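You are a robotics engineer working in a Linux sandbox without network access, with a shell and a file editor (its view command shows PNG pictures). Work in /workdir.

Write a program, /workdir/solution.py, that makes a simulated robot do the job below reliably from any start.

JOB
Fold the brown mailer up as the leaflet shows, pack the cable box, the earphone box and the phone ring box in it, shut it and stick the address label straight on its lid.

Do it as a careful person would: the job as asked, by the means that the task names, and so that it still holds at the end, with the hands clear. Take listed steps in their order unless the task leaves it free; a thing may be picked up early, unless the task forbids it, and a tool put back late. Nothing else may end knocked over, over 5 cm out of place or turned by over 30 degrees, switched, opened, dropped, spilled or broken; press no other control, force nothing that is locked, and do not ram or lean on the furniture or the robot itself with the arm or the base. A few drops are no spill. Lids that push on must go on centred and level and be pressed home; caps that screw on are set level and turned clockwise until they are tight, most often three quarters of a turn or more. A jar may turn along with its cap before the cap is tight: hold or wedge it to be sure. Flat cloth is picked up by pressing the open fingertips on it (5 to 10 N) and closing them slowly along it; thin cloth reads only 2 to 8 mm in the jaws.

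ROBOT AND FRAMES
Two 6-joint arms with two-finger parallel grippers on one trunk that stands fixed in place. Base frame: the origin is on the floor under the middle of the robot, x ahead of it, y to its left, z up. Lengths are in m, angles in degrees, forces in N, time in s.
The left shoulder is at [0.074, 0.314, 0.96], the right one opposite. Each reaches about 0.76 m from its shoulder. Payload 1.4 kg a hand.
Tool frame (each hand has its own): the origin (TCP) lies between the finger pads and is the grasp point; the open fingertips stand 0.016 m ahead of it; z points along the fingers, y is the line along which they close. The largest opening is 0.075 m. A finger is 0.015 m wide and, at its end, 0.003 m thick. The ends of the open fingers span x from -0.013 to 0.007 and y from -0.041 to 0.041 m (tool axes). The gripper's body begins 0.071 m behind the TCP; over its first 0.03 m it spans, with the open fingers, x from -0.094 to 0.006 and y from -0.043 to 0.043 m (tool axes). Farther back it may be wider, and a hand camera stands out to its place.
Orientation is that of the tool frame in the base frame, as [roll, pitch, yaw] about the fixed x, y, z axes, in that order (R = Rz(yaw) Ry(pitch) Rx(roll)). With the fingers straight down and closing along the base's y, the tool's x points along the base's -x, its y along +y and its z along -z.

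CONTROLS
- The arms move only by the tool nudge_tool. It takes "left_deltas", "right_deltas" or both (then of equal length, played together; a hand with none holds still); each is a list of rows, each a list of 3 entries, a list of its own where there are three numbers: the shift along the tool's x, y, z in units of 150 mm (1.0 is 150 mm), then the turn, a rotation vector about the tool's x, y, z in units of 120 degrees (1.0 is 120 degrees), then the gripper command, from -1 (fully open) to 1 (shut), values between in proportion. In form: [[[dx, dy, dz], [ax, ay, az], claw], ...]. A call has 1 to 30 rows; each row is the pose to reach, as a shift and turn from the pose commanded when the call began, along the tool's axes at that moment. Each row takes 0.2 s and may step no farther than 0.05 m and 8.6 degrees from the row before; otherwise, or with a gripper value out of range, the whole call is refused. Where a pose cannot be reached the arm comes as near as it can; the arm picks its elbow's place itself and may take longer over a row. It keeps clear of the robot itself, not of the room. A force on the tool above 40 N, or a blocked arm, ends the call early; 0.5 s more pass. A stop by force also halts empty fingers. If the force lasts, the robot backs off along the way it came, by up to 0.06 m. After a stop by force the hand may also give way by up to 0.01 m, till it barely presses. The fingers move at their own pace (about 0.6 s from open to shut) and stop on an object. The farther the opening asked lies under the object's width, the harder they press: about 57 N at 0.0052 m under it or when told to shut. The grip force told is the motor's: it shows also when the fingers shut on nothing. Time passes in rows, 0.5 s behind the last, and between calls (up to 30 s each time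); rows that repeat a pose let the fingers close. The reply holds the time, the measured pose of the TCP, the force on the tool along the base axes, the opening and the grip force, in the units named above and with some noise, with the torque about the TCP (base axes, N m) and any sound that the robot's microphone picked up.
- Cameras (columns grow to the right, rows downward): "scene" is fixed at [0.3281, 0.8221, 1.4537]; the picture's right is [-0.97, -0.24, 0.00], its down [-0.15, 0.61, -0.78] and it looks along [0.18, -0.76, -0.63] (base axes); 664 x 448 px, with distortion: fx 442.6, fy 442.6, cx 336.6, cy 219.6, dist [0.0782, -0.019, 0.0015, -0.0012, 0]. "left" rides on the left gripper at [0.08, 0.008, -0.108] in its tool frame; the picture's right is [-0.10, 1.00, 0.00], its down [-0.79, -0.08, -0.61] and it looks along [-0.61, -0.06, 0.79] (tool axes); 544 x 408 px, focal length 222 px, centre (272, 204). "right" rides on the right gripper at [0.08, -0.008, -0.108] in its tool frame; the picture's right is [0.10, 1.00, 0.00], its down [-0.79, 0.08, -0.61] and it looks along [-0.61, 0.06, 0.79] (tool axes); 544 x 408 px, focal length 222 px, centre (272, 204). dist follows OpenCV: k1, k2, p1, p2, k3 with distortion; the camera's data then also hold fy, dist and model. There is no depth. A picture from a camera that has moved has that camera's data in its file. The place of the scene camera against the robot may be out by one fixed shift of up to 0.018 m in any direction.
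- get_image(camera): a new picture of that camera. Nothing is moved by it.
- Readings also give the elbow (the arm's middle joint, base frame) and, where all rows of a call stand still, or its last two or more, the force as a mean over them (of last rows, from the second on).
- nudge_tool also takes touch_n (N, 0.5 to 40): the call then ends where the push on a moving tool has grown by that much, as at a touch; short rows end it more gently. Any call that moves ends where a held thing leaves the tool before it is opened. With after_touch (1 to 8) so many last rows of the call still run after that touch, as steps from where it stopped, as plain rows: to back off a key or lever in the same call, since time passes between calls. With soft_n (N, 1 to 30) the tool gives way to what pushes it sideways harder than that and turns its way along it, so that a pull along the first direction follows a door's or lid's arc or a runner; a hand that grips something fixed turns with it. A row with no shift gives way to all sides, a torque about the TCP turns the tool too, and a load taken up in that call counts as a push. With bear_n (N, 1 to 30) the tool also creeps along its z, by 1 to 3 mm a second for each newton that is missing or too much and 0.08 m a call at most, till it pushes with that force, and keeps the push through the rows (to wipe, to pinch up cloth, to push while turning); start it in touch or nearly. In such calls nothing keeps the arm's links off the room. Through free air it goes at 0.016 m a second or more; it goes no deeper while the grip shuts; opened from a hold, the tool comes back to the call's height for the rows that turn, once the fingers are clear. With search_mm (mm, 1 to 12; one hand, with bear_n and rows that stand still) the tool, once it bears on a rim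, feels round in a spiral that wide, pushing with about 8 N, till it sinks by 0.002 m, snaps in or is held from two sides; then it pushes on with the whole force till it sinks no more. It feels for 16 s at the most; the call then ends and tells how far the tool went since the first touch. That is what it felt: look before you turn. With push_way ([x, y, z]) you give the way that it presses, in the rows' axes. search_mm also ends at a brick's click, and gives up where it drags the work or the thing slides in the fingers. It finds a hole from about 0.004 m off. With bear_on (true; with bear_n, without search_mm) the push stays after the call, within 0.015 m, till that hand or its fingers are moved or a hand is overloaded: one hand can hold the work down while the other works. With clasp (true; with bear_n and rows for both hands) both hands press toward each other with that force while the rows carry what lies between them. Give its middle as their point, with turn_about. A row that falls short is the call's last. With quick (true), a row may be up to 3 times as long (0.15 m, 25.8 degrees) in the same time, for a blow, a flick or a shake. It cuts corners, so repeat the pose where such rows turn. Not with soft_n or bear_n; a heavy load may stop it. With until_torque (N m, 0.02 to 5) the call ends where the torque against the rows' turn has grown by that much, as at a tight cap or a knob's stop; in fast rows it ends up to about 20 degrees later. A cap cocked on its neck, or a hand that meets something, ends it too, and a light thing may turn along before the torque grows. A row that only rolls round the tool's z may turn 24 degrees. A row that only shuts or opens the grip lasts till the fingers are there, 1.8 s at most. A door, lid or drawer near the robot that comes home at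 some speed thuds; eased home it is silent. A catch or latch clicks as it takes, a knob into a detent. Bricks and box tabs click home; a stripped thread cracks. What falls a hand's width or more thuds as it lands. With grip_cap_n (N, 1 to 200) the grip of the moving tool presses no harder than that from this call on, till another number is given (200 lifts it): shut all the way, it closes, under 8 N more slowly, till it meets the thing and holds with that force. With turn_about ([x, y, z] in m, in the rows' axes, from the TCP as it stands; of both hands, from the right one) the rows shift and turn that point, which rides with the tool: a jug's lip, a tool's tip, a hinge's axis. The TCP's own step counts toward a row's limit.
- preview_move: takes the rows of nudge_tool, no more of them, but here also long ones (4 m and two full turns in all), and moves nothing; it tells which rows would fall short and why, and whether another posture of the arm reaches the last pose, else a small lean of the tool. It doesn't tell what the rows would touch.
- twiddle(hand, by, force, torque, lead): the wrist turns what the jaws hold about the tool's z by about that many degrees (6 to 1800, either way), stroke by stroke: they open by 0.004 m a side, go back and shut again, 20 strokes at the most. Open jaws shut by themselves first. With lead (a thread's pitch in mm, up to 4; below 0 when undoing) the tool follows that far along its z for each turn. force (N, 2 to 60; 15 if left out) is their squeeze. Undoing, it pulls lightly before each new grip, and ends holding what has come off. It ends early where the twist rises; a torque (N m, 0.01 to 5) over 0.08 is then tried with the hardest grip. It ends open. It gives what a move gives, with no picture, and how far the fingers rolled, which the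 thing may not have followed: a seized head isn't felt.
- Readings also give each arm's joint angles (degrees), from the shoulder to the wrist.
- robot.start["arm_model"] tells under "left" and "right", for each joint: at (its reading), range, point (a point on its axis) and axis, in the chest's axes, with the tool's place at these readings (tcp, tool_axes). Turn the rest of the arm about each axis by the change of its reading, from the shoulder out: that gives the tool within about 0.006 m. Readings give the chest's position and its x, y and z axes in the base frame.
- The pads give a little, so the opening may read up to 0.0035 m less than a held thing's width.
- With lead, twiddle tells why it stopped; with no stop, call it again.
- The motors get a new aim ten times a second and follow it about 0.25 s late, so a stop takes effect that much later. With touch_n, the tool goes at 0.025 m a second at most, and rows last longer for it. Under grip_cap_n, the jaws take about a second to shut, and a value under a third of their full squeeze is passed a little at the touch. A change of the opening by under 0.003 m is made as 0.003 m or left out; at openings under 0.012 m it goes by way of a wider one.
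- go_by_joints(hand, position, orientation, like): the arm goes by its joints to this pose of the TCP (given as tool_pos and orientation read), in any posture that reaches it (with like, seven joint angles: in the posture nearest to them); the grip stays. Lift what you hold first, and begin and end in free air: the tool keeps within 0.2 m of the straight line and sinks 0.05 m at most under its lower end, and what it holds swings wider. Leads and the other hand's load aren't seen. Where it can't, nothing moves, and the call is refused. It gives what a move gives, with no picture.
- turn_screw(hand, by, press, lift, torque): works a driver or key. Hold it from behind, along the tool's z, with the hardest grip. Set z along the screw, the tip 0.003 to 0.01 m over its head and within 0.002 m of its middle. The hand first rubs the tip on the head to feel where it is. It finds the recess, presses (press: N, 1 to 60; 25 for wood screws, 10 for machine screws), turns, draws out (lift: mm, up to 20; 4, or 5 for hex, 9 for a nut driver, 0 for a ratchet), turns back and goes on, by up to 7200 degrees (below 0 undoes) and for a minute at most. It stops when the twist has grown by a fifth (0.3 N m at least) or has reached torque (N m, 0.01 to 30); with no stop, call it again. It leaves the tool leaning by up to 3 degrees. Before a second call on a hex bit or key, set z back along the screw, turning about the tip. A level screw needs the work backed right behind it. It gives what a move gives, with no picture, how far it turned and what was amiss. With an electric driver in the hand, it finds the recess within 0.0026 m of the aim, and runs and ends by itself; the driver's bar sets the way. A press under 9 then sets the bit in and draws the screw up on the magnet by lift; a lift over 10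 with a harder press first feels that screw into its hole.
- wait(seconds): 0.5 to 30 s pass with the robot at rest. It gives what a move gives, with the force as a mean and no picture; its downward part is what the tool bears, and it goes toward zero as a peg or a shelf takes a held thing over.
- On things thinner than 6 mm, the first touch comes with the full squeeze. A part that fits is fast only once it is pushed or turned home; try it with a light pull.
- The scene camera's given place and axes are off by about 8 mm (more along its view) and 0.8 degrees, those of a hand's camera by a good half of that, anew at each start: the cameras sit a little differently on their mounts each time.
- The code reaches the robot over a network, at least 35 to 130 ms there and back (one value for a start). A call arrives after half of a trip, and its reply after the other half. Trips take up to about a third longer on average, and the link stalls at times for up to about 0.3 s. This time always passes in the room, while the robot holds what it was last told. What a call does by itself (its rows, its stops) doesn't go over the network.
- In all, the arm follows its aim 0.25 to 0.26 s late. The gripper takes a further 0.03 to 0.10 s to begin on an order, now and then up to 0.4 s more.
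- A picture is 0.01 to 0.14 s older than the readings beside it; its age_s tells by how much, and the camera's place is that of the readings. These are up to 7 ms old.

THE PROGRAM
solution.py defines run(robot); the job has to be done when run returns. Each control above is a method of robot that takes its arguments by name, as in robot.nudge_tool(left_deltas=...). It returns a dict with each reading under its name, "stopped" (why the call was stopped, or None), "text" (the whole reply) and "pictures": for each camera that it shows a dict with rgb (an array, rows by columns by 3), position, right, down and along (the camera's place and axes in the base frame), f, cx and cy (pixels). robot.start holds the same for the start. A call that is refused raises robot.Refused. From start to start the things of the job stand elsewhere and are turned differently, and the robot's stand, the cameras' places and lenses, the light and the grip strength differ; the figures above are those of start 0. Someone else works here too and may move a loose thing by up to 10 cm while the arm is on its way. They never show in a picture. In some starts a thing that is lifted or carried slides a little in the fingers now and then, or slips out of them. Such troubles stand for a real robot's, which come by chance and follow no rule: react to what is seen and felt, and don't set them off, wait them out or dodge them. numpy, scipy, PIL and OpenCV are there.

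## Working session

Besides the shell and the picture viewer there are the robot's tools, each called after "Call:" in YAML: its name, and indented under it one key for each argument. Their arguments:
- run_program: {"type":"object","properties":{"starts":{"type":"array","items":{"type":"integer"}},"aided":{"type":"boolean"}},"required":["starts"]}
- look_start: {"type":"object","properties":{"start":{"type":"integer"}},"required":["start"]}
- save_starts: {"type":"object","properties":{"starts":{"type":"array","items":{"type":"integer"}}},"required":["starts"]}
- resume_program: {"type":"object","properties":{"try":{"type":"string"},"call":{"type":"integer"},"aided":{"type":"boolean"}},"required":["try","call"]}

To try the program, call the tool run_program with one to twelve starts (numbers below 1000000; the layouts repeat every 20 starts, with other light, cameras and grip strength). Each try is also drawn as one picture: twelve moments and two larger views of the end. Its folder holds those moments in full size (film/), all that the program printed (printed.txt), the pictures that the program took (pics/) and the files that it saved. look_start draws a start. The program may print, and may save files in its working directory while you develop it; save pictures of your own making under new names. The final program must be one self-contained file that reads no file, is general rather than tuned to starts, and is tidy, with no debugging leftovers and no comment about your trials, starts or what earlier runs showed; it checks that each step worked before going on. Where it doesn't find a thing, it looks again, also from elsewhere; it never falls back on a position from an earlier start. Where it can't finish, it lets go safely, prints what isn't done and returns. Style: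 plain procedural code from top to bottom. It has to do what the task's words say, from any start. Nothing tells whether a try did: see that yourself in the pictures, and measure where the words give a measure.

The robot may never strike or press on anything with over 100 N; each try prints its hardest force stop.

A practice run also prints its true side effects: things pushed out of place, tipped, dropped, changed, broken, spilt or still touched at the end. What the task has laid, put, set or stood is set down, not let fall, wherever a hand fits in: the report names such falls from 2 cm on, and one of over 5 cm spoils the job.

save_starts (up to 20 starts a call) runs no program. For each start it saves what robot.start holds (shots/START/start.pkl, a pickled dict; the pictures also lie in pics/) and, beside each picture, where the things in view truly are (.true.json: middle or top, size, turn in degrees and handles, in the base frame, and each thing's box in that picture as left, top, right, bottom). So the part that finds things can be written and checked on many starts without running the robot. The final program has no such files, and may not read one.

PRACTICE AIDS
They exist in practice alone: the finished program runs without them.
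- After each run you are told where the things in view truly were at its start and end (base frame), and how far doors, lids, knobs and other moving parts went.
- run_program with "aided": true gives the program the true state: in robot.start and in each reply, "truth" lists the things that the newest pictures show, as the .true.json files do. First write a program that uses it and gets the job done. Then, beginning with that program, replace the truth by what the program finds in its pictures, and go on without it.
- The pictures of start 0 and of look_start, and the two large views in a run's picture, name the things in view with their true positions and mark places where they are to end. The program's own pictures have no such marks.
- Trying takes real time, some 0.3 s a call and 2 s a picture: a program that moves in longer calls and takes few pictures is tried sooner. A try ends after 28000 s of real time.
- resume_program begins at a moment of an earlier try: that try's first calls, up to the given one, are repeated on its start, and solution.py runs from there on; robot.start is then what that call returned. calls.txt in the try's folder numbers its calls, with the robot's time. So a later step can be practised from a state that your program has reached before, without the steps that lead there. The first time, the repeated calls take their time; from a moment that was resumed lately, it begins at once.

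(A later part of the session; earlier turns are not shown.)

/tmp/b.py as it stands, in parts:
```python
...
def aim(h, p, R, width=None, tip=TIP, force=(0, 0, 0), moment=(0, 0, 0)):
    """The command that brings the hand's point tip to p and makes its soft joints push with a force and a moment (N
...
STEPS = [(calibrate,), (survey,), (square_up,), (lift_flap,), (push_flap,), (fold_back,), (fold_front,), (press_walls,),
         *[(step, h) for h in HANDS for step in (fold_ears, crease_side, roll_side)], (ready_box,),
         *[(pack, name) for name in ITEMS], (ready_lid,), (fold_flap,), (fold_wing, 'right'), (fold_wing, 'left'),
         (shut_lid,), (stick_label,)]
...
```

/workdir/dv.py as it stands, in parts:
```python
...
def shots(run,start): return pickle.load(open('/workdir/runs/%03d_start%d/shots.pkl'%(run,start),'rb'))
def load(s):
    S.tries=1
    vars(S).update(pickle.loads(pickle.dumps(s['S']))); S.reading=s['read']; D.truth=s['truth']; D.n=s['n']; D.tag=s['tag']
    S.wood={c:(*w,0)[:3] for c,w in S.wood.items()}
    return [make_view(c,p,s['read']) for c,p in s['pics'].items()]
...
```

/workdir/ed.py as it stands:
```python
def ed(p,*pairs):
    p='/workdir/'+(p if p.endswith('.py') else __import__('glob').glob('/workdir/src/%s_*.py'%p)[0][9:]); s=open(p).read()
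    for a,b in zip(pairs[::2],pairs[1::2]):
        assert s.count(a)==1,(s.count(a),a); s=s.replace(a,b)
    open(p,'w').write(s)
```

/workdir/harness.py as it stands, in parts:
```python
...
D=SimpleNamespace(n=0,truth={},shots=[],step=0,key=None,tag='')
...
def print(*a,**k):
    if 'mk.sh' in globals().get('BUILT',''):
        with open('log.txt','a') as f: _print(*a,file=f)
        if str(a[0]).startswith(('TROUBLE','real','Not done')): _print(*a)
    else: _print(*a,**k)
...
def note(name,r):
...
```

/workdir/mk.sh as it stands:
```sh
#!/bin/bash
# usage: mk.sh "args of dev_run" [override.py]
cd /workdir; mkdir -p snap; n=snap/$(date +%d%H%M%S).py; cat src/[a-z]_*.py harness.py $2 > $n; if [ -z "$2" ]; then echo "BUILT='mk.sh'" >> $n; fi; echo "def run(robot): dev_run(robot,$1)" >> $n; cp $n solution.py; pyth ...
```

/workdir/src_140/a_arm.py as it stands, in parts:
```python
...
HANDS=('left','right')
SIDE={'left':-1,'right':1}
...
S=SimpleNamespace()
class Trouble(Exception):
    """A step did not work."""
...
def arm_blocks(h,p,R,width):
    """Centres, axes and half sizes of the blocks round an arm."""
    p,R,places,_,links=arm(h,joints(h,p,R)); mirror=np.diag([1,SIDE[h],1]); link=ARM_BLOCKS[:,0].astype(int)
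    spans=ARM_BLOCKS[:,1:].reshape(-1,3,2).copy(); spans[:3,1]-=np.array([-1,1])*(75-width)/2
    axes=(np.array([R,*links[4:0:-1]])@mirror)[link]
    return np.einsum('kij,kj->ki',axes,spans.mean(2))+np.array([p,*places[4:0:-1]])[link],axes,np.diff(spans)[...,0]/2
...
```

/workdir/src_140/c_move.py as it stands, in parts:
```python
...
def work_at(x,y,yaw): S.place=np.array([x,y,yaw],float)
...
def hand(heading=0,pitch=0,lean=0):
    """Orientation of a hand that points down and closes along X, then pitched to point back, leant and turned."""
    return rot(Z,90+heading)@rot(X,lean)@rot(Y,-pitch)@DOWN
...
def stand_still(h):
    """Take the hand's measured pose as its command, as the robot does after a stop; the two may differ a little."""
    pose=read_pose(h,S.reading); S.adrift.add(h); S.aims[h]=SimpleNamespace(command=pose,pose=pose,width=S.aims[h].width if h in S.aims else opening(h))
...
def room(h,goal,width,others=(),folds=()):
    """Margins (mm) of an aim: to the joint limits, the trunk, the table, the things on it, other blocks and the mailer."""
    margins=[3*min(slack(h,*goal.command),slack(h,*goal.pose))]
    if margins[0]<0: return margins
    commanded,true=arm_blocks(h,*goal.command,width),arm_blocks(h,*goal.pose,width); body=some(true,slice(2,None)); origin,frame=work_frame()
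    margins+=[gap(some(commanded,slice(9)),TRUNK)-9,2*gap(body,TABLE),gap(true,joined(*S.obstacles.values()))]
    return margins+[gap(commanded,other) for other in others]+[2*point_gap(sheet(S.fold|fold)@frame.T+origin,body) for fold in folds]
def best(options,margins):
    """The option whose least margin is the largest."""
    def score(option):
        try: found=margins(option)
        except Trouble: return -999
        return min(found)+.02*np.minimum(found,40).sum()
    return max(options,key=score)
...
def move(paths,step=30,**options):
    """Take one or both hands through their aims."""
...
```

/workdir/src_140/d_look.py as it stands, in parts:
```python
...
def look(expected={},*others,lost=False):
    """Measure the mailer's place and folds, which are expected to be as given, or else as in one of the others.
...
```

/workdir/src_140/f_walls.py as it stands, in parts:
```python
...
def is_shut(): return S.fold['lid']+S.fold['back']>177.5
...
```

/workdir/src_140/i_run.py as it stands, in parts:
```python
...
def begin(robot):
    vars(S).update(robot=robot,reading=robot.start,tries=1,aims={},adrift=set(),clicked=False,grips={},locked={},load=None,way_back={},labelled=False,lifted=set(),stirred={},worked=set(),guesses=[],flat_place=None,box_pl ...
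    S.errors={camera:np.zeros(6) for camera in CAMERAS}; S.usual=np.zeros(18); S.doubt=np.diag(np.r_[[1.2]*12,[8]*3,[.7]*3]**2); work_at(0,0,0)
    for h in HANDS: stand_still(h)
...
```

```bash
cd /workdir && grep -n " 8[4-9]\.[0-9] s" runs/140_start804/calls.txt; cat > e_fix.py <<'E'
from ed import ed
ed('f',
"""    start=S.place; spots=[(60,0,61)] if is_shut() else[(100,10,3)]+[(100,75,3),(100,165,3)]*int(S.fold['back']<4)
    def margins(option):
        (x,y,z),heading,pitch=option; found=[]
        for place in(goal,start):
            work_at(*place); aims={h:aim(h,(x*s,y,z),hand(heading*s,pitch),force=-8*Z) for h,s in SIDE.items()}
            found+=room('left',aims['left'],0,[],[{}])+room('right',aims['right'],0,[arm_blocks('left',*aims['left'].pose,0)],[{}])
        return found
    (x,y,z),heading,pitch=best(itertools.product(spots,(20,45,70,95),(10,20,30)),margins); work_at(*start)
    def both(height,**push): return {h:[aim(h,(x*s,y,z+height),hand(heading*s,pitch),0,**push)] for h,s in SIDE.items()}
    move(both(87),step=40); look()
    if np.linalg.norm(S.place-start)>8: return
    move(both(9),step=40); move(both(0,force=-8*Z),step=4)
""",
"""    start=S.place; spots=[(0,10,3)]+[(0,75,3),(0,165,3)]*int(S.fold['back']<4)+[(-60,33,3),(60,33,3)]*int(S.tries>1); apart=100
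    if is_shut(): spots,apart=[(0,0,61)],60
    def both(option,height,**push):
        middle,heading,pitch=option
        return {h:[aim(h,apart*s*X+height*Z+middle,hand(heading*s,pitch),0,**push)] for h,s in SIDE.items()}
    def margins(option):
        found=[]
        for place in(goal,start):
            work_at(*place); [left],[right]=both(option,0,force=-8*Z).values()
            found+=room('left',left,0,[],[{}])+room('right',right,0,[arm_blocks('left',*left.pose,0)],[{}])
        return found+[min(room(h,above,0)[:2]) for h,[above] in both(option,87).items() if S.tries>1]
    option=best(itertools.product(spots,(20,45,70,95),(10,20,30)),margins); work_at(*start)
    move(both(option,87),step=40); look()
    if np.linalg.norm(S.place-start)>8: return
    move(both(option,9),step=40); move(both(option,0,force=-8*Z),step=4)
""")
E
python3 e_fix.py; rm e_fix.py; python3 - <<'E'
from dv import *
for i,s in enumerate(shots(141,804)): print(i,s['tag'],s['n'],s['read']['clock'],round(s['S']['fold']['back']))
E
```

```text
108:108 84.6 s nudge_tool
109:109 84.9 s preview_move
110:110 88.1 s nudge_tool
111:111 88.2 s preview_move
0 calibrate 10 4.9 0
1 locate<calibrate 14 6.2 0
2 look<calibrate 19 9.3 0
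3 look<calibrate 24 11.8 0
4 look<calibrate 29 15.0 0
5 locate<survey 36 19.5 0
6 locate<survey 40 20.6 0
7 locate<survey 44 21.9 0
8 look<survey 49 23.0 0
9 look<drag<slide 55 30.5 0
10 look<drag<slide 66 41.7 0
11 look<drag<slide 71 43.9 0
12 look<drag<slide 82 54.4 0
13 look<lift_flap 96 67.0 0
14 peek<rest<lift_flap 110 86.2 -1
15 look<lift_flap 119 91.5 -1
16 peek<rest<push_flap 134 118.7 9
17 look<push_flap 141 123.8 9
18 peek<rest<fold_back 154 151.1 40
19 look<fold_back 165 160.1 40
```

```bash
cd /workdir && cat > o144.py <<'E'
_restore=restore
def restore(robot):
    begin(robot); note('start',robot.start); D.n=0
    vars(S).update(pickle.load(open('/workdir/runs/141_start804/shots.pkl','rb'))[16]['S'])
    for h in HANDS: stand_still(h)
    return 4
_push=push_flap; FIRST=[1]
def push_flap():
    if FIRST: FIRST.pop(); S.stirred={'back':78,'lid':9,'flap':0}; raise Trouble('replayed stop')
    _push()
STEPS[4]=(push_flap,)
E
./mk.sh 6,True o144.py
```

```text
(no output)
```

Call:
resume_program:
  try: "140_start804"
  call: 110
  aided: true

```text
start 804: the program ran to its end; ended at 227 s after 108 calls; force stops 1, the hardest at 40 N; side effects: ob box front is still touched; picture: runs/144_start804/film.png
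truly, at the start (base frame, m): brown mailer middle [0.274, -0.079, 0.751], turned -81.0 degrees; cable box middle [0.29, 0.231, 0.762], turned 160.0 degrees; brown mailer inside top [0.278, -0.079, 0.753], turned -81.0 degrees; earphone box middle [0.321, 0.303, 0.762], turned 152.0 degrees; phone ring box middle [0.352, 0.375, 0.762], turned 163.0 degrees; address label middle [0.361, -0.415, 0.825], turned -90.0 degrees; brown mailer back wall middle [0.353, -0.067, 0.751], turned to -0.0 degrees (shut 90.0, open 0.0); brown mailer right back ear middle [0.369, -0.173, 0.751], turned to 0.0 degrees (shut 90.0, open 0.0); picking tray middle [0.321, 0.303, 0.757], turned 157.0 degrees; brown mailer right outer wall middle [0.292, -0.196, 0.751], turned to -0.0 degrees (shut 90.0, open 0.0); brown mailer right wall top middle [0.297, -0.227, 0.751], turned to -0.0 degrees (shut 90.0, open 0.0); brown mailer front wall middle [0.195, -0.092, 0.751], turned to 0.0 degrees (shut 90.0, open 0.0); brown mailer right front ear middle [0.213, -0.198, 0.751], turned to -0.0 degrees (shut 90.0, open 0.0); brown mailer lid middle [0.431, -0.054, 0.751], turned to -0.0 degrees (shut 90.0, open 0.0); brown mailer right lid wing middle [0.447, -0.151, 0.751], turned to 0.0 degrees (shut 90.0, open 0.0); brown mailer right inner wall middle [0.302, -0.259, 0.751], turned to -0.0 degrees (shut 90.0, open 0.0)
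truly, at the end (base frame, m): brown mailer middle [0.391, -0.081, 0.752], turned -98.0 degrees; cable box middle [0.291, 0.234, 0.762], turned 160.0 degrees; brown mailer inside top [0.395, -0.081, 0.753], turned -98.0 degrees; earphone box middle [0.321, 0.305, 0.762], turned 152.0 degrees; phone ring box middle [0.352, 0.377, 0.762], turned 163.0 degrees; address label middle [0.361, -0.415, 0.825], turned -90.0 degrees; brown mailer front wall middle [0.344, -0.074, 0.78], turned to 98.0 degrees (shut 90.0, open 0.0); brown mailer right front ear middle [0.328, -0.18, 0.779], turned to 0.0 degrees (shut 90.0, open 0.0); brown mailer right outer wall middle [0.374, -0.197, 0.752], turned to 0.4 degrees (shut 90.0, open 0.0); brown mailer back wall middle [0.452, -0.09, 0.779], turned to 68.8 degrees (shut 90.0, open 0.0); brown mailer right wall top middle [0.369, -0.229, 0.752], turned to 0.1 degrees (shut 90.0, open 0.0); brown mailer right back ear middle [0.436, -0.196, 0.777], turned to 0.5 degrees (shut 90.0, open 0.0); brown mailer right inner wall middle [0.364, -0.26, 0.752], turned to 0.1 degrees (shut 90.0, open 0.0); brown mailer right lid wing middle [0.466, -0.191, 0.852], turned to 0.0 degrees (shut 90.0, open 0.0); brown mailer lid middle [0.48, -0.094, 0.852], turned to 0.1 degrees (shut 90.0, open 0.0); brown mailer left front ear middle [0.36, 0.032, 0.779], turned to 1.4 degrees (shut 90.0, open 0.0)
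truly, parts that move: brown mailer back wall turns from 90 (shut) to 0 (open) degrees: -0 at the start, -0 to 78.1 on the way, 68.8 at the end; brown mailer right back ear turns from 90 (shut) to 0 (open) degrees: 0 at the start, -0.7 to 0.5 on the way, 0.5 at the end; brown mailer right outer wall turns from 90 (shut) to 0 (open) degrees: -0 at the start, -0 to 0.4 on the way, 0.4 at the end; brown mailer right wall top turns from 90 (shut) to 0 (open) degrees: -0 at the start, -0.1 to 0.1 on the way, 0.1 at the end; brown mailer front wall turns from 90 (shut) to 0 (open) degrees: 0 at the start, -1.3 to 98 on the way, 98 at the end; brown mailer right front ear turns from 90 (shut) to 0 (open) degrees: -0 at the start, -0 to -0 on the way, 0 at the end; brown mailer lid turns from 90 (shut) to 0 (open) degrees: -0 at the start, -0.3 to 8.4 on the way, 0.1 at the end; brown mailer right lid wing turns from 90 (shut) to 0 (open) degrees: 0 at the start, 0 to 0 on the way, 0 at the end
   stop stopped in row 12 (left hand): the force on the tool passed its limit 
== 4 push_flap call 1 t 89
push_flap, try 1: replayed stop.
   snag ['push_flap:1365']
   peek 0 snag [ 229  -24 -115] z753 tilt 1 back=58
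   sync [-1.  1.  0.] [-1. -0. -0.]
  1  190/7 [ 227  -24 -119] e [ 0 -5 -1] back=29(-2) flap=1(+8) 
   put back [ 227.  -29. -120.] [ 285.  -50. -100.]
  3 drag 181/15 [ 284  -42 -101] e [ 0 -7 -2] 
   peek 4 push_flap [ 285  -42 -101] z751 tilt 0 back=78
  5 push_flap 154/9 [ 285  -42 -101] e [ 0 -7 -1] back=40(-0) flap=1(-0) 
== 5 fold_back call 57 t 162
   peek 6 fold_back [ 285  -42 -101] z752 tilt 0 back=135
  7 fold_back 217/7 [ 285  -42 -101] e [ 0 -6 -1] back=78(-0) 
== 6 fold_front call 81 t 199
  8 rock 172/4 [ 291  -44 -101] e [-1 -6  0] tilt=70(+1) back=70(+0) 
  9 take_wall 202/1 [ 291  -44 -101] e [-1 -7  0] tilt=70(+2) 
  10 fold_front 109/6 [391 -81 -98] e [-2 -8 -1] front=98(+0) 
== 7 end call 108 t 227
real 170 s, began 03:54:30
```

```bash
cd /workdir && python3 build.py && cp solution.py snap/final_g.py && rm -rf src_145 && cp -r src src_145 && diff snap/final_f.py solution.py; grep -n "dbg\|open(\|pickle\|truth" solution.py | head; ls runs | grep -c "start9[0-9][0-9]$"
```

```text
unused set() lines 2519 longest 120
1269c1269,1278
<     spots = [(60, 0, 61)] if is_shut() else [(100, 10, 3)] + [(100, 75, 3), (100, 165, 3)] * int(S.fold['back'] < 4)
---
>     spots = ([(0, 10, 3)] + [(0, 75, 3), (0, 165, 3)] * int(S.fold['back'] < 4)
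>              + [(-60, 33, 3), (60, 33, 3)] * int(S.tries > 1))
>     apart = 100
>     if is_shut():
>         spots, apart = [(0, 0, 61)], 60
> 
>     def both(option, height, **push):
>         middle, heading, pitch = option
>         return {h: [aim(h, apart * s * X + height * Z + middle, hand(heading * s, pitch), 0, **push)]
>                 for h, s in SIDE.items()}
1272d1280
<         (x, y, z), heading, pitch = option
1276,1279c1284,1287
<             aims = {h: aim(h, (x * s, y, z), hand(heading * s, pitch), force=-8 * Z) for h, s in SIDE.items()}
<             found += room('left', aims['left'], 0, [],
<                           [{}]) + room('right', aims['right'], 0, [arm_blocks('left', *aims['left'].pose, 0)], [{}])
<         return found
---
>             [left], [right] = both(option, 0, force=-8 * Z).values()
>             found += room('left', left, 0, [],
>                           [{}]) + room('right', right, 0, [arm_blocks('left', *left.pose, 0)], [{}])
>         return found + [min(room(h, above, 0)[:2]) for h, [above] in both(option, 87).items() if S.tries > 1]
1281c1289
<     (x, y, z), heading, pitch = best(itertools.product(spots, (20, 45, 70, 95), (10, 20, 30)), margins)
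---
>     option = best(itertools.product(spots, (20, 45, 70, 95), (10, 20, 30)), margins)
1283,1287c1291
< 
<     def both(height, **push):
<         return {h: [aim(h, (x * s, y, z + height), hand(heading * s, pitch), 0, **push)] for h, s in SIDE.items()}
< 
<     move(both(87), step=40)
---
>     move(both(option, 87), step=40)
1291,1292c1295,1296
<     move(both(9), step=40)
<     move(both(0, force=-8 * Z), step=4)
---
>     move(both(option, 9), step=40)
>     move(both(option, 0, force=-8 * Z), step=4)
0
```

Call:
run_program:
  starts: [903,904,905,906,908,910,911,912,914,915,917,918]

```text
start 903: the program ran to its end; ended at 846 s after 992 calls; force stops 0; side effects: none; picture: runs/145_start903/film.png
truly, at the start (base frame, m): brown mailer middle [0.43, -0.072, 0.751], turned -104.0 degrees; cable box middle [0.527, 0.238, 0.762], turned -113.0 degrees; brown mailer inside top [0.434, -0.073, 0.753], turned -104.0 degrees; earphone box middle [0.457, 0.272, 0.762], turned -121.0 degrees; phone ring box middle [0.387, 0.306, 0.762], turned -110.0 degrees; address label middle [0.512, -0.431, 0.825], turned -89.0 degrees; brown mailer front wall middle [0.352, -0.053, 0.751], turned to 0.0 degrees (shut 90.0, open 0.0); brown mailer right front ear middle [0.328, -0.158, 0.751], turned to -0.0 degrees (shut 90.0, open 0.0); brown mailer left front ear middle [0.378, 0.051, 0.751], turned to -0.0 degrees (shut 90.0, open 0.0); brown mailer right outer wall middle [0.402, -0.186, 0.751], turned to -0.0 degrees (shut 90.0, open 0.0); brown mailer right wall top middle [0.395, -0.217, 0.751], turned to -0.0 degrees (shut 90.0, open 0.0); brown mailer right inner wall middle [0.388, -0.248, 0.751], turned to -0.0 degrees (shut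 90.0, open 0.0); brown mailer left outer wall middle [0.458, 0.043, 0.751], turned to -0.0 degrees (shut 90.0, open 0.0); brown mailer left wall top middle [0.465, 0.074, 0.751], turned to -0.0 degrees (shut 90.0, open 0.0); brown mailer left inner wall middle [0.472, 0.105, 0.751], turned to -0.0 degrees (shut 90.0, open 0.0); brown mailer right back ear middle [0.482, -0.195, 0.751], turned to 0.0 degrees (shut 90.0, open 0.0)
truly, at the end (base frame, m): address label middle [0.401, 0.03, 0.809], turned -100.0 degrees; brown mailer left wall top middle [0.412, 0.133, 0.81], turned to 86.7 degrees (shut 90.0, open 0.0); picking tray middle [0.461, 0.279, 0.757], turned -115.0 degrees; brown mailer left outer wall middle [0.413, 0.136, 0.781], turned to 89.5 degrees (shut 90.0, open 0.0); brown mailer left inner wall middle [0.412, 0.129, 0.782], turned to 92.6 degrees (shut 90.0, open 0.0); brown mailer left lid wing middle [0.411, 0.119, 0.787], turned to 103.3 degrees (shut 90.0, open 0.0); brown mailer front wall middle [0.349, 0.055, 0.78], turned to 89.3 degrees (shut 90.0, open 0.0); brown mailer right wall top middle [0.389, -0.036, 0.81], turned to 85.3 degrees (shut 90.0, open 0.0); brown mailer lid middle [0.401, 0.048, 0.807], turned to 91.5 degrees (shut 90.0, open 0.0); label feeder middle [0.556, -0.43, 0.787], turned -89.0 degrees; brown mailer right outer wall middle [0.388, -0.04, 0.781], turned to 89.5 degrees (shut 90.0, open 0.0); brown mailer right inner wall middle [0.389, -0.032, 0.782], turned to 94.0 degrees (shut 90.0, open 0.0); brown mailer back wall middle [0.451, 0.041, 0.781], turned to 91.2 degrees (shut 90.0, open 0.0); right drawer of the table middle [0.498, -0.39, 0.655], slid to 0.0 (shut 0.0, open 0.31); left drawer of the table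 middle [0.498, 0.21, 0.655], slid to 0.0 (shut 0.0, open 0.31)
truly, parts that move: brown mailer front wall turns from 90 (shut) to 0 (open) degrees: 0 at the start, 0 to 96.8 on the way, 89.3 at the end; brown mailer right front ear turns from 90 (shut) to 0 (open) degrees: -0 at the start, -1.5 to 172 on the way, 89.4 at the end; brown mailer left front ear turns from 90 (shut) to 0 (open) degrees: -0 at the start, -0 to 172 on the way, 89.4 at the end; brown mailer right outer wall turns from 90 (shut) to 0 (open) degrees: -0 at the start, -0 to 90.5 on the way, 89.5 at the end; brown mailer right wall top turns from 90 (shut) to 0 (open) degrees: -0 at the start, -0 to 98.2 on the way, 85.3 at the end; brown mailer right inner wall turns from 90 (shut) to 0 (open) degrees: -0 at the start, -0 to 110.5 on the way, 94 at the end; brown mailer left outer wall turns from 90 (shut) to 0 (open) degrees: -0 at the start, -4 to 90.8 on the way, 89.5 at the end; brown mailer left wall top turns from 90 (shut) to 0 (open) degrees: -0 at the start, -0.2 to 89.6 on the way, 86.7 at the end
The mailer is folded, packed, shut and labelled.

start 904: the program ran to its end; ended at 835 s after 994 calls; force stops 0; side effects: none; picture: runs/145_start904/film.png
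truly, at the start (base frame, m): brown mailer middle [0.274, -0.079, 0.751], turned -81.0 degrees; cable box middle [0.29, 0.231, 0.762], turned 160.0 degrees; brown mailer inside top [0.278, -0.079, 0.753], turned -81.0 degrees; earphone box middle [0.321, 0.303, 0.762], turned 152.0 degrees; phone ring box middle [0.352, 0.375, 0.762], turned 163.0 degrees; address label middle [0.361, -0.415, 0.825], turned -90.0 degrees; brown mailer left inner wall middle [0.245, 0.1, 0.751], turned to -0.0 degrees (shut 90.0, open 0.0); brown mailer left wall top middle [0.25, 0.068, 0.751], turned to -0.0 degrees (shut 90.0, open 0.0); brown mailer left back ear middle [0.335, 0.039, 0.751], turned to 0.0 degrees (shut 90.0, open 0.0); brown mailer left outer wall middle [0.255, 0.037, 0.751], turned to -0.0 degrees (shut 90.0, open 0.0); brown mailer front wall middle [0.195, -0.092, 0.751], turned to 0.0 degrees (shut 90.0, open 0.0); brown mailer back wall middle [0.353, -0.067, 0.751], turned to -0.0 degrees (shut 90.0, open 0.0); brown mailer left lid wing middle [0.416, 0.043, 0.751], turned to 0.0 degrees (shut 90.0, open 0.0); brown mailer right outer wall middle [0.292, -0.196, 0.751], turned to -0.0 degrees (shut 90.0, open 0.0); brown mailer left front ear middle [0.179, 0.014, 0.751], turned to -0.0 degrees (shut 90.0, open 0.0); brown mailer right front ear middle [0.213, -0.198, 0.751], turned to -0.0 degrees (shut 90.0, open 0.0)
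truly, at the end (base frame, m): address label middle [0.41, 0.027, 0.809], turned -90.0 degrees; picking tray middle [0.32, 0.308, 0.757], turned 156.0 degrees; label feeder middle [0.405, -0.415, 0.787], turned -90.0 degrees; brown mailer left wall top middle [0.41, 0.129, 0.81], turned to 86.7 degrees (shut 90.0, open 0.0); brown mailer left outer wall middle [0.41, 0.132, 0.781], turned to 89.5 degrees (shut 90.0, open 0.0); brown mailer left inner wall middle [0.41, 0.125, 0.782], turned to 92.6 degrees (shut 90.0, open 0.0); brown mailer left lid wing middle [0.41, 0.116, 0.787], turned to 103.3 degrees (shut 90.0, open 0.0); brown mailer right wall top middle [0.403, -0.042, 0.81], turned to 88.6 degrees (shut 90.0, open 0.0); brown mailer front wall middle [0.354, 0.046, 0.78], turned to 89.3 degrees (shut 90.0, open 0.0); brown mailer right outer wall middle [0.402, -0.045, 0.781], turned to 89.5 degrees (shut 90.0, open 0.0); brown mailer lid middle [0.407, 0.044, 0.807], turned to 91.5 degrees (shut 90.0, open 0.0); brown mailer right inner wall middle [0.403, -0.038, 0.782], turned to 90.7 degrees (shut 90.0, open 0.0); brown mailer back wall middle [0.457, 0.041, 0.781], turned to 91.2 degrees (shut 90.0, open 0.0)
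truly, parts that move: brown mailer left inner wall turns from 90 (shut) to 0 (open) degrees: -0 at the start, -0 to 110.6 on the way, 92.6 at the end; brown mailer left wall top turns from 90 (shut) to 0 (open) degrees: -0 at the start, -0.2 to 87.4 on the way, 86.7 at the end; brown mailer left back ear turns from 90 (shut) to 0 (open) degrees: 0 at the start, -77 to 172 on the way, 89.5 at the end; brown mailer left outer wall turns from 90 (shut) to 0 (open) degrees: -0 at the start, -0.5 to 90.6 on the way, 89.5 at the end; brown mailer front wall turns from 90 (shut) to 0 (open) degrees: 0 at the start, -1.7 to 97.6 on the way, 89.3 at the end; brown mailer back wall turns from 90 (shut) to 0 (open) degrees: -0 at the start, -0 to 162 on the way, 91.2 at the end; brown mailer left lid wing turns from 90 (shut) to 0 (open) degrees: 0 at the start, 0 to 172 on the way, 103.3 at the end; brown mailer right outer wall turns from 90 (shut) to 0 (open) degrees: -0 at the start, -0 to 90.7 on the way, 89.5 at the end
The mailer is folded, packed, shut and labelled.

start 905: the program ran to its end; ended at 898 s after 961 calls; force stops 0; side effects: none; picture: runs/145_start905/film.png
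truly, at the start (base frame, m): brown mailer middle [0.36, -0.032, 0.751], turned -121.0 degrees; cable box middle [0.485, 0.415, 0.762], turned -43.0 degrees; brown mailer inside top [0.364, -0.034, 0.753], turned -121.0 degrees; earphone box middle [0.429, 0.361, 0.762], turned -51.0 degrees; phone ring box middle [0.373, 0.306, 0.762], turned -40.0 degrees; address label middle [0.408, -0.407, 0.825], turned -89.0 degrees; brown mailer front wall middle [0.292, 0.01, 0.751], turned to 0.0 degrees (shut 90.0, open 0.0); brown mailer right front ear middle [0.237, -0.082, 0.751], turned to -0.0 degrees (shut 90.0, open 0.0); brown mailer right outer wall middle [0.299, -0.132, 0.751], turned to -0.0 degrees (shut 90.0, open 0.0); brown mailer right wall top middle [0.283, -0.16, 0.751], turned to -0.0 degrees (shut 90.0, open 0.0); brown mailer left front ear middle [0.349, 0.101, 0.751], turned to -0.0 degrees (shut 90.0, open 0.0); brown mailer right inner wall middle [0.266, -0.187, 0.751], turned to -0.0 degrees (shut 90.0, open 0.0); brown mailer back wall middle [0.429, -0.074, 0.751], turned to -0.0 degrees (shut 90.0, open 0.0); brown mailer right back ear middle [0.372, -0.165, 0.751], turned to 0.0 degrees (shut 90.0, open 0.0); brown mailer left outer wall middle [0.422, 0.069, 0.751], turned to -0.0 degrees (shut 90.0, open 0.0); brown mailer left wall top middle [0.438, 0.096, 0.751], turned to -0.0 degrees (shut 90.0, open 0.0)
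truly, at the end (base frame, m): address label middle [0.411, 0.015, 0.81], turned -97.0 degrees; picking tray middle [0.429, 0.361, 0.757], turned -46.0 degrees; label feeder middle [0.452, -0.406, 0.787], turned -89.0 degrees; brown mailer left wall top middle [0.419, 0.114, 0.81], turned to 85.8 degrees (shut 90.0, open 0.0); brown mailer left outer wall middle [0.419, 0.117, 0.781], turned to 89.5 degrees (shut 90.0, open 0.0); brown mailer left inner wall middle [0.418, 0.11, 0.782], turned to 93.5 degrees (shut 90.0, open 0.0); brown mailer left lid wing middle [0.418, 0.101, 0.787], turned to 103.3 degrees (shut 90.0, open 0.0); brown mailer right wall top middle [0.395, -0.055, 0.81], turned to 90.0 degrees (shut 90.0, open 0.0); right drawer of the table middle [0.398, -0.34, 0.655], slid to 0.0 (shut 0.0, open 0.31); brown mailer right outer wall middle [0.394, -0.058, 0.781], turned to 89.5 degrees (shut 90.0, open 0.0); brown mailer front wall middle [0.355, 0.037, 0.78], turned to 89.3 degrees (shut 90.0, open 0.0); brown mailer right inner wall middle [0.395, -0.051, 0.781], turned to 89.3 degrees (shut 90.0, open 0.0); brown mailer lid middle [0.407, 0.03, 0.807], turned to 91.5 degrees (shut 90.0, open 0.0); brown mailer right lid wing middle [0.398, -0.042, 0.787], turned to 103.2 degrees (shut 90.0, open 0.0); brown mailer back wall middle [0.457, 0.023, 0.781], turned to 91.2 degrees (shut 90.0, open 0.0)
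truly, parts that move: brown mailer front wall turns from 90 (shut) to 0 (open) degrees: 0 at the start, -1.4 to 97.1 on the way, 89.3 at the end; brown mailer right front ear turns from 90 (shut) to 0 (open) degrees: -0 at the start, -1.4 to 172 on the way, 89.4 at the end; brown mailer right outer wall turns from 90 (shut) to 0 (open) degrees: -0 at the start, -0 to 90.2 on the way, 89.5 at the end; brown mailer right wall top turns from 90 (shut) to 0 (open) degrees: -0 at the start, -0 to 97.9 on the way, 90 at the end; brown mailer left front ear turns from 90 (shut) to 0 (open) degrees: -0 at the start, -0 to 172 on the way, 89.4 at the end; brown mailer right inner wall turns from 90 (shut) to 0 (open) degrees: -0 at the start, -0 to 104.5 on the way, 89.3 at the end; brown mailer back wall turns from 90 (shut) to 0 (open) degrees: -0 at the start, -0 to 162.4 on the way, 91.2 at the end; brown mailer right back ear turns from 90 (shut) to 0 (open) degrees: 0 at the start, -78.3 to 172 on the way, 89.5 at the end
The mailer is folded, packed, shut and labelled.

start 906: the program ran to its end; ended at 943 s after 1052 calls; force stops 1, the hardest at 40 N; side effects: none; picture: runs/145_start906/film.png
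truly, at the start (base frame, m): brown mailer middle [0.303, 0.051, 0.751], turned -109.0 degrees; cable box middle [0.338, 0.469, 0.762], turned 7.0 degrees; brown mailer inside top [0.306, 0.05, 0.753], turned -109.0 degrees; earphone box middle [0.343, 0.391, 0.762], turned -1.0 degrees; phone ring box middle [0.349, 0.313, 0.762], turned 10.0 degrees; address label middle [0.361, -0.315, 0.825], turned -90.0 degrees; brown mailer right outer wall middle [0.263, -0.06, 0.751], turned to -0.0 degrees (shut 90.0, open 0.0); brown mailer right wall top middle [0.253, -0.09, 0.751], turned to -0.0 degrees (shut 90.0, open 0.0); brown mailer right front ear middle [0.192, -0.024, 0.751], turned to -0.0 degrees (shut 90.0, open 0.0); brown mailer right back ear middle [0.341, -0.077, 0.751], turned to 0.0 degrees (shut 90.0, open 0.0); brown mailer right inner wall middle [0.242, -0.12, 0.751], turned to -0.0 degrees (shut 90.0, open 0.0); brown mailer front wall middle [0.227, 0.078, 0.751], turned to 0.0 degrees (shut 90.0, open 0.0); brown mailer back wall middle [0.379, 0.024, 0.751], turned to -0.0 degrees (shut 90.0, open 0.0); brown mailer right lid wing middle [0.421, -0.095, 0.751], turned to 0.0 degrees (shut 90.0, open 0.0); brown mailer lid middle [0.453, -0.002, 0.751], turned to -0.0 degrees (shut 90.0, open 0.0); brown mailer left front ear middle [0.264, 0.179, 0.751], turned to -0.0 degrees (shut 90.0, open 0.0)
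truly, at the end (base frame, m): address label middle [0.415, 0.039, 0.809], turned -92.0 degrees; label feeder middle [0.405, -0.315, 0.787], turned -90.0 degrees; picking tray middle [0.343, 0.391, 0.757], turned 4.0 degrees; brown mailer left wall top middle [0.42, 0.138, 0.81], turned to 89.1 degrees (shut 90.0, open 0.0); brown mailer left outer wall middle [0.42, 0.142, 0.781], turned to 89.5 degrees (shut 90.0, open 0.0); brown mailer left inner wall middle [0.42, 0.134, 0.781], turned to 90.2 degrees (shut 90.0, open 0.0); brown mailer left lid wing middle [0.42, 0.125, 0.787], turned to 103.3 degrees (shut 90.0, open 0.0); brown mailer front wall middle [0.361, 0.058, 0.78], turned to 89.3 degrees (shut 90.0, open 0.0); brown mailer lid middle [0.413, 0.053, 0.807], turned to 91.5 degrees (shut 90.0, open 0.0); brown mailer right wall top middle [0.406, -0.032, 0.809], turned to 92.1 degrees (shut 90.0, open 0.0); brown mailer back wall middle [0.464, 0.049, 0.781], turned to 91.2 degrees (shut 90.0, open 0.0); brown mailer right outer wall middle [0.406, -0.035, 0.781], turned to 89.5 degrees (shut 90.0, open 0.0); brown mailer right inner wall middle [0.406, -0.028, 0.781], turned to 87.2 degrees (shut 90.0, open 0.0); square parcel middle [0.666, 0.355, 0.77], turned -96.0 degrees
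truly, parts that move: brown mailer right outer wall turns from 90 (shut) to 0 (open) degrees: -0 at the start, -0.1 to 90.6 on the way, 89.5 at the end; brown mailer right wall top turns from 90 (shut) to 0 (open) degrees: -0 at the start, -0 to 98.9 on the way, 92.1 at the end; brown mailer right front ear turns from 90 (shut) to 0 (open) degrees: -0 at the start, -1.5 to 171.7 on the way, 89.4 at the end; brown mailer right back ear turns from 90 (shut) to 0 (open) degrees: 0 at the start, -77.1 to 172 on the way, 89.4 at the end; brown mailer right inner wall turns from 90 (shut) to 0 (open) degrees: -0 at the start, -0 to 108 on the way, 87.2 at the end; brown mailer front wall turns from 90 (shut) to 0 (open) degrees: 0 at the start, -0.9 to 98.4 on the way, 89.3 at the end; brown mailer back wall turns from 90 (shut) to 0 (open) degrees: -0 at the start, -0 to 162.1 on the way, 91.2 at the end; brown mailer right lid wing turns from 90 (shut) to 0 (open) degrees: 0 at the start, -6.1 to 172 on the way, 103.2 at the end
roll_side, try 1: a move was stopped: stopped in row 2 (right hand): the force on the tool passed its limit at 40 N (the readings are from after the stop); the commanded pose is now the measured one.
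The mailer is folded, packed, shut and labelled.

start 908: the program ran to its end; ended at 823 s after 962 calls; force stops 0; side effects: none; picture: runs/145_start908/film.png
truly, at the start (base frame, m): brown mailer middle [0.29, 0.091, 0.751], turned -91.0 degrees; cable box middle [0.415, 0.383, 0.762], turned 149.0 degrees; brown mailer inside top [0.294, 0.091, 0.753], turned -91.0 degrees; earphone box middle [0.458, 0.447, 0.762], turned 141.0 degrees; phone ring box middle [0.502, 0.512, 0.762], turned 152.0 degrees; address label middle [0.411, -0.265, 0.825], turned -90.0 degrees; brown mailer right outer wall middle [0.288, -0.027, 0.751], turned to -0.0 degrees (shut 90.0, open 0.0); brown mailer right front ear middle [0.21, -0.016, 0.751], turned to -0.0 degrees (shut 90.0, open 0.0); brown mailer right wall top middle [0.288, -0.059, 0.751], turned to -0.0 degrees (shut 90.0, open 0.0); brown mailer front wall middle [0.21, 0.092, 0.751], turned to -0.0 degrees (shut 90.0, open 0.0); brown mailer right back ear middle [0.368, -0.018, 0.751], turned to 0.0 degrees (shut 90.0, open 0.0); brown mailer right inner wall middle [0.288, -0.091, 0.751], turned to -0.0 degrees (shut 90.0, open 0.0); brown mailer back wall middle [0.371, 0.09, 0.751], turned to -0.0 degrees (shut 90.0, open 0.0); brown mailer left inner wall middle [0.292, 0.272, 0.751], turned to -0.0 degrees (shut 90.0, open 0.0); brown mailer left wall top middle [0.292, 0.241, 0.751], turned to -0.0 degrees (shut 90.0, open 0.0); brown mailer left front ear middle [0.212, 0.199, 0.751], turned to -0.0 degrees (shut 90.0, open 0.0)
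truly, at the end (base frame, m): address label middle [0.418, 0.031, 0.809], turned -96.0 degrees; brown mailer left wall top middle [0.425, 0.133, 0.81], turned to 88.5 degrees (shut 90.0, open 0.0); label feeder middle [0.455, -0.265, 0.787], turned -90.0 degrees; brown mailer left outer wall middle [0.425, 0.136, 0.781], turned to 89.5 degrees (shut 90.0, open 0.0); brown mailer left inner wall middle [0.425, 0.129, 0.782], turned to 90.8 degrees (shut 90.0, open 0.0); brown mailer left lid wing middle [0.425, 0.12, 0.787], turned to 103.3 degrees (shut 90.0, open 0.0); picking tray middle [0.458, 0.447, 0.757], turned 146.0 degrees; brown mailer front wall middle [0.365, 0.054, 0.78], turned to 89.3 degrees (shut 90.0, open 0.0); brown mailer lid middle [0.417, 0.048, 0.807], turned to 91.5 degrees (shut 90.0, open 0.0); brown mailer right wall top middle [0.407, -0.036, 0.809], turned to 91.9 degrees (shut 90.0, open 0.0); brown mailer back wall middle [0.467, 0.043, 0.781], turned to 91.2 degrees (shut 90.0, open 0.0); brown mailer right outer wall middle [0.407, -0.04, 0.781], turned to 89.5 degrees (shut 90.0, open 0.0); brown mailer right inner wall middle [0.408, -0.033, 0.781], turned to 87.4 degrees (shut 90.0, open 0.0)
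truly, parts that move: brown mailer right outer wall turns from 90 (shut) to 0 (open) degrees: -0 at the start, -0 to 90.5 on the way, 89.5 at the end; brown mailer right front ear turns from 90 (shut) to 0 (open) degrees: -0 at the start, -0.1 to 172 on the way, 89.7 at the end; brown mailer right wall top turns from 90 (shut) to 0 (open) degrees: -0 at the start, -0 to 98.2 on the way, 91.9 at the end; brown mailer front wall turns from 90 (shut) to 0 (open) degrees: -0 at the start, -0 to 97.6 on the way, 89.3 at the end; brown mailer right back ear turns from 90 (shut) to 0 (open) degrees: 0 at the start, -77.3 to 172 on the way, 89.5 at the end; brown mailer right inner wall turns from 90 (shut) to 0 (open) degrees: -0 at the start, -0 to 105.8 on the way, 87.4 at the end; brown mailer back wall turns from 90 (shut) to 0 (open) degrees: -0 at the start, -0 to 162.1 on the way, 91.2 at the end; brown mailer left inner wall turns from 90 (shut) to 0 (open) degrees: -0 at the start, -0 to 102.3 on the way, 90.8 at the end
The mailer is folded, packed, shut and labelled.

start 910: the program ran to its end; ended at 963 s after 1012 calls; force stops 0; side effects: none; picture: runs/145_start910/film.png
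truly, at the start (base frame, m): brown mailer middle [0.42, -0.037, 0.751], turned -96.0 degrees; cable box middle [0.519, 0.364, 0.762], turned 41.0 degrees; brown mailer inside top [0.424, -0.037, 0.753], turned -96.0 degrees; earphone box middle [0.568, 0.303, 0.762], turned 33.0 degrees; phone ring box middle [0.616, 0.242, 0.762], turned 44.0 degrees; address label middle [0.511, -0.415, 0.825], turned -90.0 degrees; brown mailer left front ear middle [0.353, 0.079, 0.751], turned to -0.0 degrees (shut 90.0, open 0.0); brown mailer right front ear middle [0.33, -0.135, 0.751], turned to -0.0 degrees (shut 90.0, open 0.0); brown mailer front wall middle [0.34, -0.028, 0.751], turned to 0.0 degrees (shut 90.0, open 0.0); brown mailer left inner wall middle [0.44, 0.144, 0.751], turned to -0.0 degrees (shut 90.0, open 0.0); brown mailer left wall top middle [0.436, 0.112, 0.751], turned to -0.0 degrees (shut 90.0, open 0.0); brown mailer left outer wall middle [0.433, 0.08, 0.751], turned to -0.0 degrees (shut 90.0, open 0.0); brown mailer right outer wall middle [0.407, -0.153, 0.751], turned to -0.0 degrees (shut 90.0, open 0.0); brown mailer right wall top middle [0.404, -0.185, 0.751], turned to -0.0 degrees (shut 90.0, open 0.0); brown mailer right inner wall middle [0.4, -0.217, 0.751], turned to -0.0 degrees (shut 90.0, open 0.0); brown mailer left back ear middle [0.51, 0.062, 0.751], turned to 0.0 degrees (shut 90.0, open 0.0)
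truly, at the end (base frame, m): address label middle [0.39, 0.039, 0.809], turned -102.0 degrees; brown mailer left wall top middle [0.404, 0.135, 0.81], turned to 85.0 degrees (shut 90.0, open 0.0); brown mailer left outer wall middle [0.405, 0.138, 0.781], turned to 89.5 degrees (shut 90.0, open 0.0); brown mailer left inner wall middle [0.403, 0.131, 0.782], turned to 94.3 degrees (shut 90.0, open 0.0); brown mailer left lid wing middle [0.403, 0.122, 0.787], turned to 103.3 degrees (shut 90.0, open 0.0); brown mailer front wall middle [0.337, 0.062, 0.78], turned to 89.3 degrees (shut 90.0, open 0.0); brown mailer lid middle [0.388, 0.051, 0.807], turned to 91.5 degrees (shut 90.0, open 0.0); brown mailer right wall top middle [0.371, -0.032, 0.809], turned to 90.7 degrees (shut 90.0, open 0.0); label feeder middle [0.555, -0.415, 0.787], turned -90.0 degrees; brown mailer right outer wall middle [0.37, -0.035, 0.781], turned to 89.5 degrees (shut 90.0, open 0.0); brown mailer right inner wall middle [0.371, -0.028, 0.781], turned to 88.6 degrees (shut 90.0, open 0.0); picking tray middle [0.572, 0.303, 0.757], turned 38.0 degrees; brown mailer back wall middle [0.437, 0.041, 0.781], turned to 91.2 degrees (shut 90.0, open 0.0); right drawer of the table middle [0.498, -0.39, 0.655], slid to 0.0 (shut 0.0, open 0.31); left drawer of the table middle [0.498, 0.21, 0.655], slid to 0.0 (shut 0.0, open 0.31)
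truly, parts that move: brown mailer left front ear turns from 90 (shut) to 0 (open) degrees: -0 at the start, -0 to 172 on the way, 89.4 at the end; brown mailer right front ear turns from 90 (shut) to 0 (open) degrees: -0 at the start, -1.3 to 172 on the way, 89.4 at the end; brown mailer front wall turns from 90 (shut) to 0 (open) degrees: 0 at the start, -0.4 to 97.4 on the way, 89.3 at the end; brown mailer left inner wall turns from 90 (shut) to 0 (open) degrees: -0 at the start, -0 to 101.8 on the way, 94.3 at the end; brown mailer left wall top turns from 90 (shut) to 0 (open) degrees: -0 at the start, -0.2 to 89.5 on the way, 85 at the end; brown mailer left outer wall turns from 90 (shut) to 0 (open) degrees: -0 at the start, -2.2 to 90.8 on the way, 89.5 at the end; brown mailer right outer wall turns from 90 (shut) to 0 (open) degrees: -0 at the start, -0 to 90.8 on the way, 89.5 at the end; brown mailer right wall top turns from 90 (shut) to 0 (open) degrees: -0 at the start, -0 to 98.9 on the way, 90.7 at the end
The mailer is folded, packed, shut and labelled.

start 911: the program ran to its end; ended at 861 s after 992 calls; force stops 0; side effects: none; picture: runs/145_start911/film.png
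truly, at the start (base frame, m): brown mailer middle [0.341, 0.075, 0.751], turned -102.0 degrees; cable box middle [0.5, 0.383, 0.762], turned -115.0 degrees; brown mailer inside top [0.345, 0.075, 0.753], turned -102.0 degrees; earphone box middle [0.431, 0.42, 0.762], turned -123.0 degrees; phone ring box middle [0.362, 0.457, 0.762], turned -112.0 degrees; address label middle [0.461, -0.265, 0.825], turned -90.0 degrees; brown mailer right front ear middle [0.241, -0.013, 0.751], turned to -0.0 degrees (shut 90.0, open 0.0); brown mailer front wall middle [0.263, 0.092, 0.751], turned to -0.0 degrees (shut 90.0, open 0.0); brown mailer right outer wall middle [0.316, -0.039, 0.751], turned to -0.0 degrees (shut 90.0, open 0.0); brown mailer right wall top middle [0.31, -0.071, 0.751], turned to -0.0 degrees (shut 90.0, open 0.0); brown mailer right inner wall middle [0.303, -0.102, 0.751], turned to -0.0 degrees (shut 90.0, open 0.0); brown mailer right back ear middle [0.396, -0.046, 0.751], turned to 0.0 degrees (shut 90.0, open 0.0); brown mailer back wall middle [0.42, 0.059, 0.751], turned to -0.0 degrees (shut 90.0, open 0.0); brown mailer left front ear middle [0.286, 0.197, 0.751], turned to -0.0 degrees (shut 90.0, open 0.0); brown mailer left outer wall middle [0.366, 0.19, 0.751], turned to -0.0 degrees (shut 90.0, open 0.0); brown mailer left back ear middle [0.441, 0.164, 0.751], turned to 0.0 degrees (shut 90.0, open 0.0)
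truly, at the end (base frame, m): address label middle [0.41, 0.035, 0.809], turned -97.0 degrees; brown mailer left wall top middle [0.418, 0.136, 0.81], turned to 83.8 degrees (shut 90.0, open 0.0); picking tray middle [0.431, 0.42, 0.757], turned -118.0 degrees; brown mailer left outer wall middle [0.419, 0.139, 0.781], turned to 89.5 degrees (shut 90.0, open 0.0); brown mailer left inner wall middle [0.418, 0.132, 0.782], turned to 95.4 degrees (shut 90.0, open 0.0); brown mailer left lid wing middle [0.418, 0.123, 0.787], turned to 103.3 degrees (shut 90.0, open 0.0); label feeder middle [0.505, -0.265, 0.787], turned -90.0 degrees; brown mailer front wall middle [0.357, 0.057, 0.78], turned to 89.3 degrees (shut 90.0, open 0.0); brown mailer lid middle [0.409, 0.051, 0.807], turned to 91.5 degrees (shut 90.0, open 0.0); brown mailer right wall top middle [0.399, -0.033, 0.81], turned to 86.4 degrees (shut 90.0, open 0.0); brown mailer right outer wall middle [0.399, -0.037, 0.781], turned to 89.5 degrees (shut 90.0, open 0.0); brown mailer back wall middle [0.459, 0.045, 0.781], turned to 91.2 degrees (shut 90.0, open 0.0); brown mailer right inner wall middle [0.4, -0.03, 0.782], turned to 92.9 degrees (shut 90.0, open 0.0)
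truly, parts that move: brown mailer right front ear turns from 90 (shut) to 0 (open) degrees: -0 at the start, -1.5 to 172 on the way, 89.4 at the end; brown mailer front wall turns from 90 (shut) to 0 (open) degrees: -0 at the start, -0.4 to 97.2 on the way, 89.3 at the end; brown mailer right outer wall turns from 90 (shut) to 0 (open) degrees: -0 at the start, -0 to 90.4 on the way, 89.5 at the end; brown mailer right wall top turns from 90 (shut) to 0 (open) degrees: -0 at the start, -0 to 98.2 on the way, 86.4 at the end; brown mailer right inner wall turns from 90 (shut) to 0 (open) degrees: -0 at the start, -0 to 108.4 on the way, 92.9 at the end; brown mailer right back ear turns from 90 (shut) to 0 (open) degrees: 0 at the start, -77.6 to 172 on the way, 89.5 at the end; brown mailer back wall turns from 90 (shut) to 0 (open) degrees: -0 at the start, -0 to 162.2 on the way, 91.2 at the end; brown mailer left front ear turns from 90 (shut) to 0 (open) degrees: -0 at the start, -0 to 172 on the way, 89.4 at the end
The mailer is folded, packed, shut and labelled.

start 912: the program ran to its end; ended at 890 s after 994 calls; force stops 0; side effects: none; picture: runs/145_start912/film.png
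truly, at the start (base frame, m): brown mailer middle [0.382, -0.059, 0.751], turned -68.0 degrees; cable box middle [0.459, 0.383, 0.762], turned -29.0 degrees; brown mailer inside top [0.386, -0.058, 0.753], turned -68.0 degrees; earphone box middle [0.417, 0.317, 0.762], turned -37.0 degrees; phone ring box middle [0.375, 0.251, 0.762], turned -26.0 degrees; address label middle [0.411, -0.415, 0.825], turned -90.0 degrees; brown mailer front wall middle [0.308, -0.089, 0.751], turned to 0.0 degrees (shut 90.0, open 0.0); brown mailer right front ear middle [0.349, -0.188, 0.751], turned to -0.0 degrees (shut 90.0, open 0.0); brown mailer left front ear middle [0.268, 0.01, 0.751], turned to -0.0 degrees (shut 90.0, open 0.0); picking tray middle [0.417, 0.317, 0.757], turned -32.0 degrees; brown mailer left inner wall middle [0.313, 0.109, 0.751], turned to -0.0 degrees (shut 90.0, open 0.0); brown mailer right outer wall middle [0.426, -0.168, 0.751], turned to -0.0 degrees (shut 90.0, open 0.0); brown mailer left outer wall middle [0.337, 0.05, 0.751], turned to -0.0 degrees (shut 90.0, open 0.0); brown mailer back wall middle [0.457, -0.029, 0.751], turned to -0.0 degrees (shut 90.0, open 0.0); brown mailer left wall top middle [0.325, 0.08, 0.751], turned to -0.0 degrees (shut 90.0, open 0.0); brown mailer right wall top middle [0.439, -0.198, 0.751], turned to -0.0 degrees (shut 90.0, open 0.0)
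truly, at the end (base frame, m): address label middle [0.416, 0.032, 0.809], turned -100.0 degrees; picking tray middle [0.417, 0.317, 0.757], turned -32.0 degrees; label feeder middle [0.455, -0.415, 0.787], turned -90.0 degrees; brown mailer left wall top middle [0.429, 0.128, 0.81], turned to 81.9 degrees (shut 90.0, open 0.0); brown mailer left outer wall middle [0.429, 0.131, 0.781], turned to 89.6 degrees (shut 90.0, open 0.0); brown mailer left inner wall middle [0.428, 0.124, 0.782], turned to 97.3 degrees (shut 90.0, open 0.0); brown mailer left lid wing middle [0.427, 0.115, 0.787], turned to 103.3 degrees (shut 90.0, open 0.0); brown mailer front wall middle [0.362, 0.054, 0.78], turned to 89.3 degrees (shut 90.0, open 0.0); brown mailer lid middle [0.413, 0.044, 0.807], turned to 91.5 degrees (shut 90.0, open 0.0); brown mailer right wall top middle [0.396, -0.04, 0.81], turned to 89.4 degrees (shut 90.0, open 0.0); brown mailer right outer wall middle [0.395, -0.043, 0.781], turned to 89.5 degrees (shut 90.0, open 0.0); brown mailer right inner wall middle [0.397, -0.036, 0.781], turned to 89.9 degrees (shut 90.0, open 0.0); brown mailer back wall middle [0.462, 0.034, 0.781], turned to 91.2 degrees (shut 90.0, open 0.0)
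truly, parts that move: brown mailer front wall turns from 90 (shut) to 0 (open) degrees: 0 at the start, -0.3 to 97.6 on the way, 89.3 at the end; brown mailer right front ear turns from 90 (shut) to 0 (open) degrees: -0 at the start, -1.4 to 172 on the way, 89.4 at the end; brown mailer left front ear turns from 90 (shut) to 0 (open) degrees: -0 at the start, -0 to 172 on the way, 89.4 at the end; brown mailer left inner wall turns from 90 (shut) to 0 (open) degrees: -0 at the start, -0 to 110.3 on the way, 97.3 at the end; brown mailer right outer wall turns from 90 (shut) to 0 (open) degrees: -0 at the start, -0 to 90.7 on the way, 89.5 at the end; brown mailer left outer wall turns from 90 (shut) to 0 (open) degrees: -0 at the start, -1.3 to 90.5 on the way, 89.6 at the end; brown mailer back wall turns from 90 (shut) to 0 (open) degrees: -0 at the start, -0 to 162.2 on the way, 91.2 at the end; brown mailer left wall top turns from 90 (shut) to 0 (open) degrees: -0 at the start, -0.2 to 87.5 on the way, 81.9 at the end
The mailer is folded, packed, shut and labelled.

start 914: the program ran to its end; ended at 867 s after 992 calls; force stops 0; side effects: none; picture: runs/145_start914/film.png
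truly, at the start (base frame, m): brown mailer middle [0.242, -0.047, 0.751], turned -73.0 degrees; cable box middle [0.473, 0.324, 0.762], turned -73.0 degrees; brown mailer inside top [0.246, -0.046, 0.753], turned -73.0 degrees; earphone box middle [0.397, 0.305, 0.762], turned -81.0 degrees; phone ring box middle [0.321, 0.286, 0.762], turned -70.0 degrees; address label middle [0.361, -0.365, 0.825], turned -90.0 degrees; brown mailer right back ear middle [0.349, -0.127, 0.751], turned to 0.0 degrees (shut 90.0, open 0.0); brown mailer back wall middle [0.319, -0.024, 0.751], turned to -0.0 degrees (shut 90.0, open 0.0); brown mailer right outer wall middle [0.276, -0.159, 0.751], turned to -0.0 degrees (shut 90.0, open 0.0); brown mailer right lid wing middle [0.423, -0.095, 0.751], turned to 0.0 degrees (shut 90.0, open 0.0); picking tray middle [0.397, 0.305, 0.757], turned -76.0 degrees; brown mailer right wall top middle [0.285, -0.19, 0.751], turned to -0.0 degrees (shut 90.0, open 0.0); brown mailer lid middle [0.395, -0.001, 0.751], turned to -0.0 degrees (shut 90.0, open 0.0); brown mailer right inner wall middle [0.294, -0.221, 0.751], turned to -0.0 degrees (shut 90.0, open 0.0); brown mailer left lid wing middle [0.367, 0.093, 0.751], turned to 0.0 degrees (shut 90.0, open 0.0); brown mailer right front ear middle [0.197, -0.173, 0.751], turned to -0.0 degrees (shut 90.0, open 0.0)
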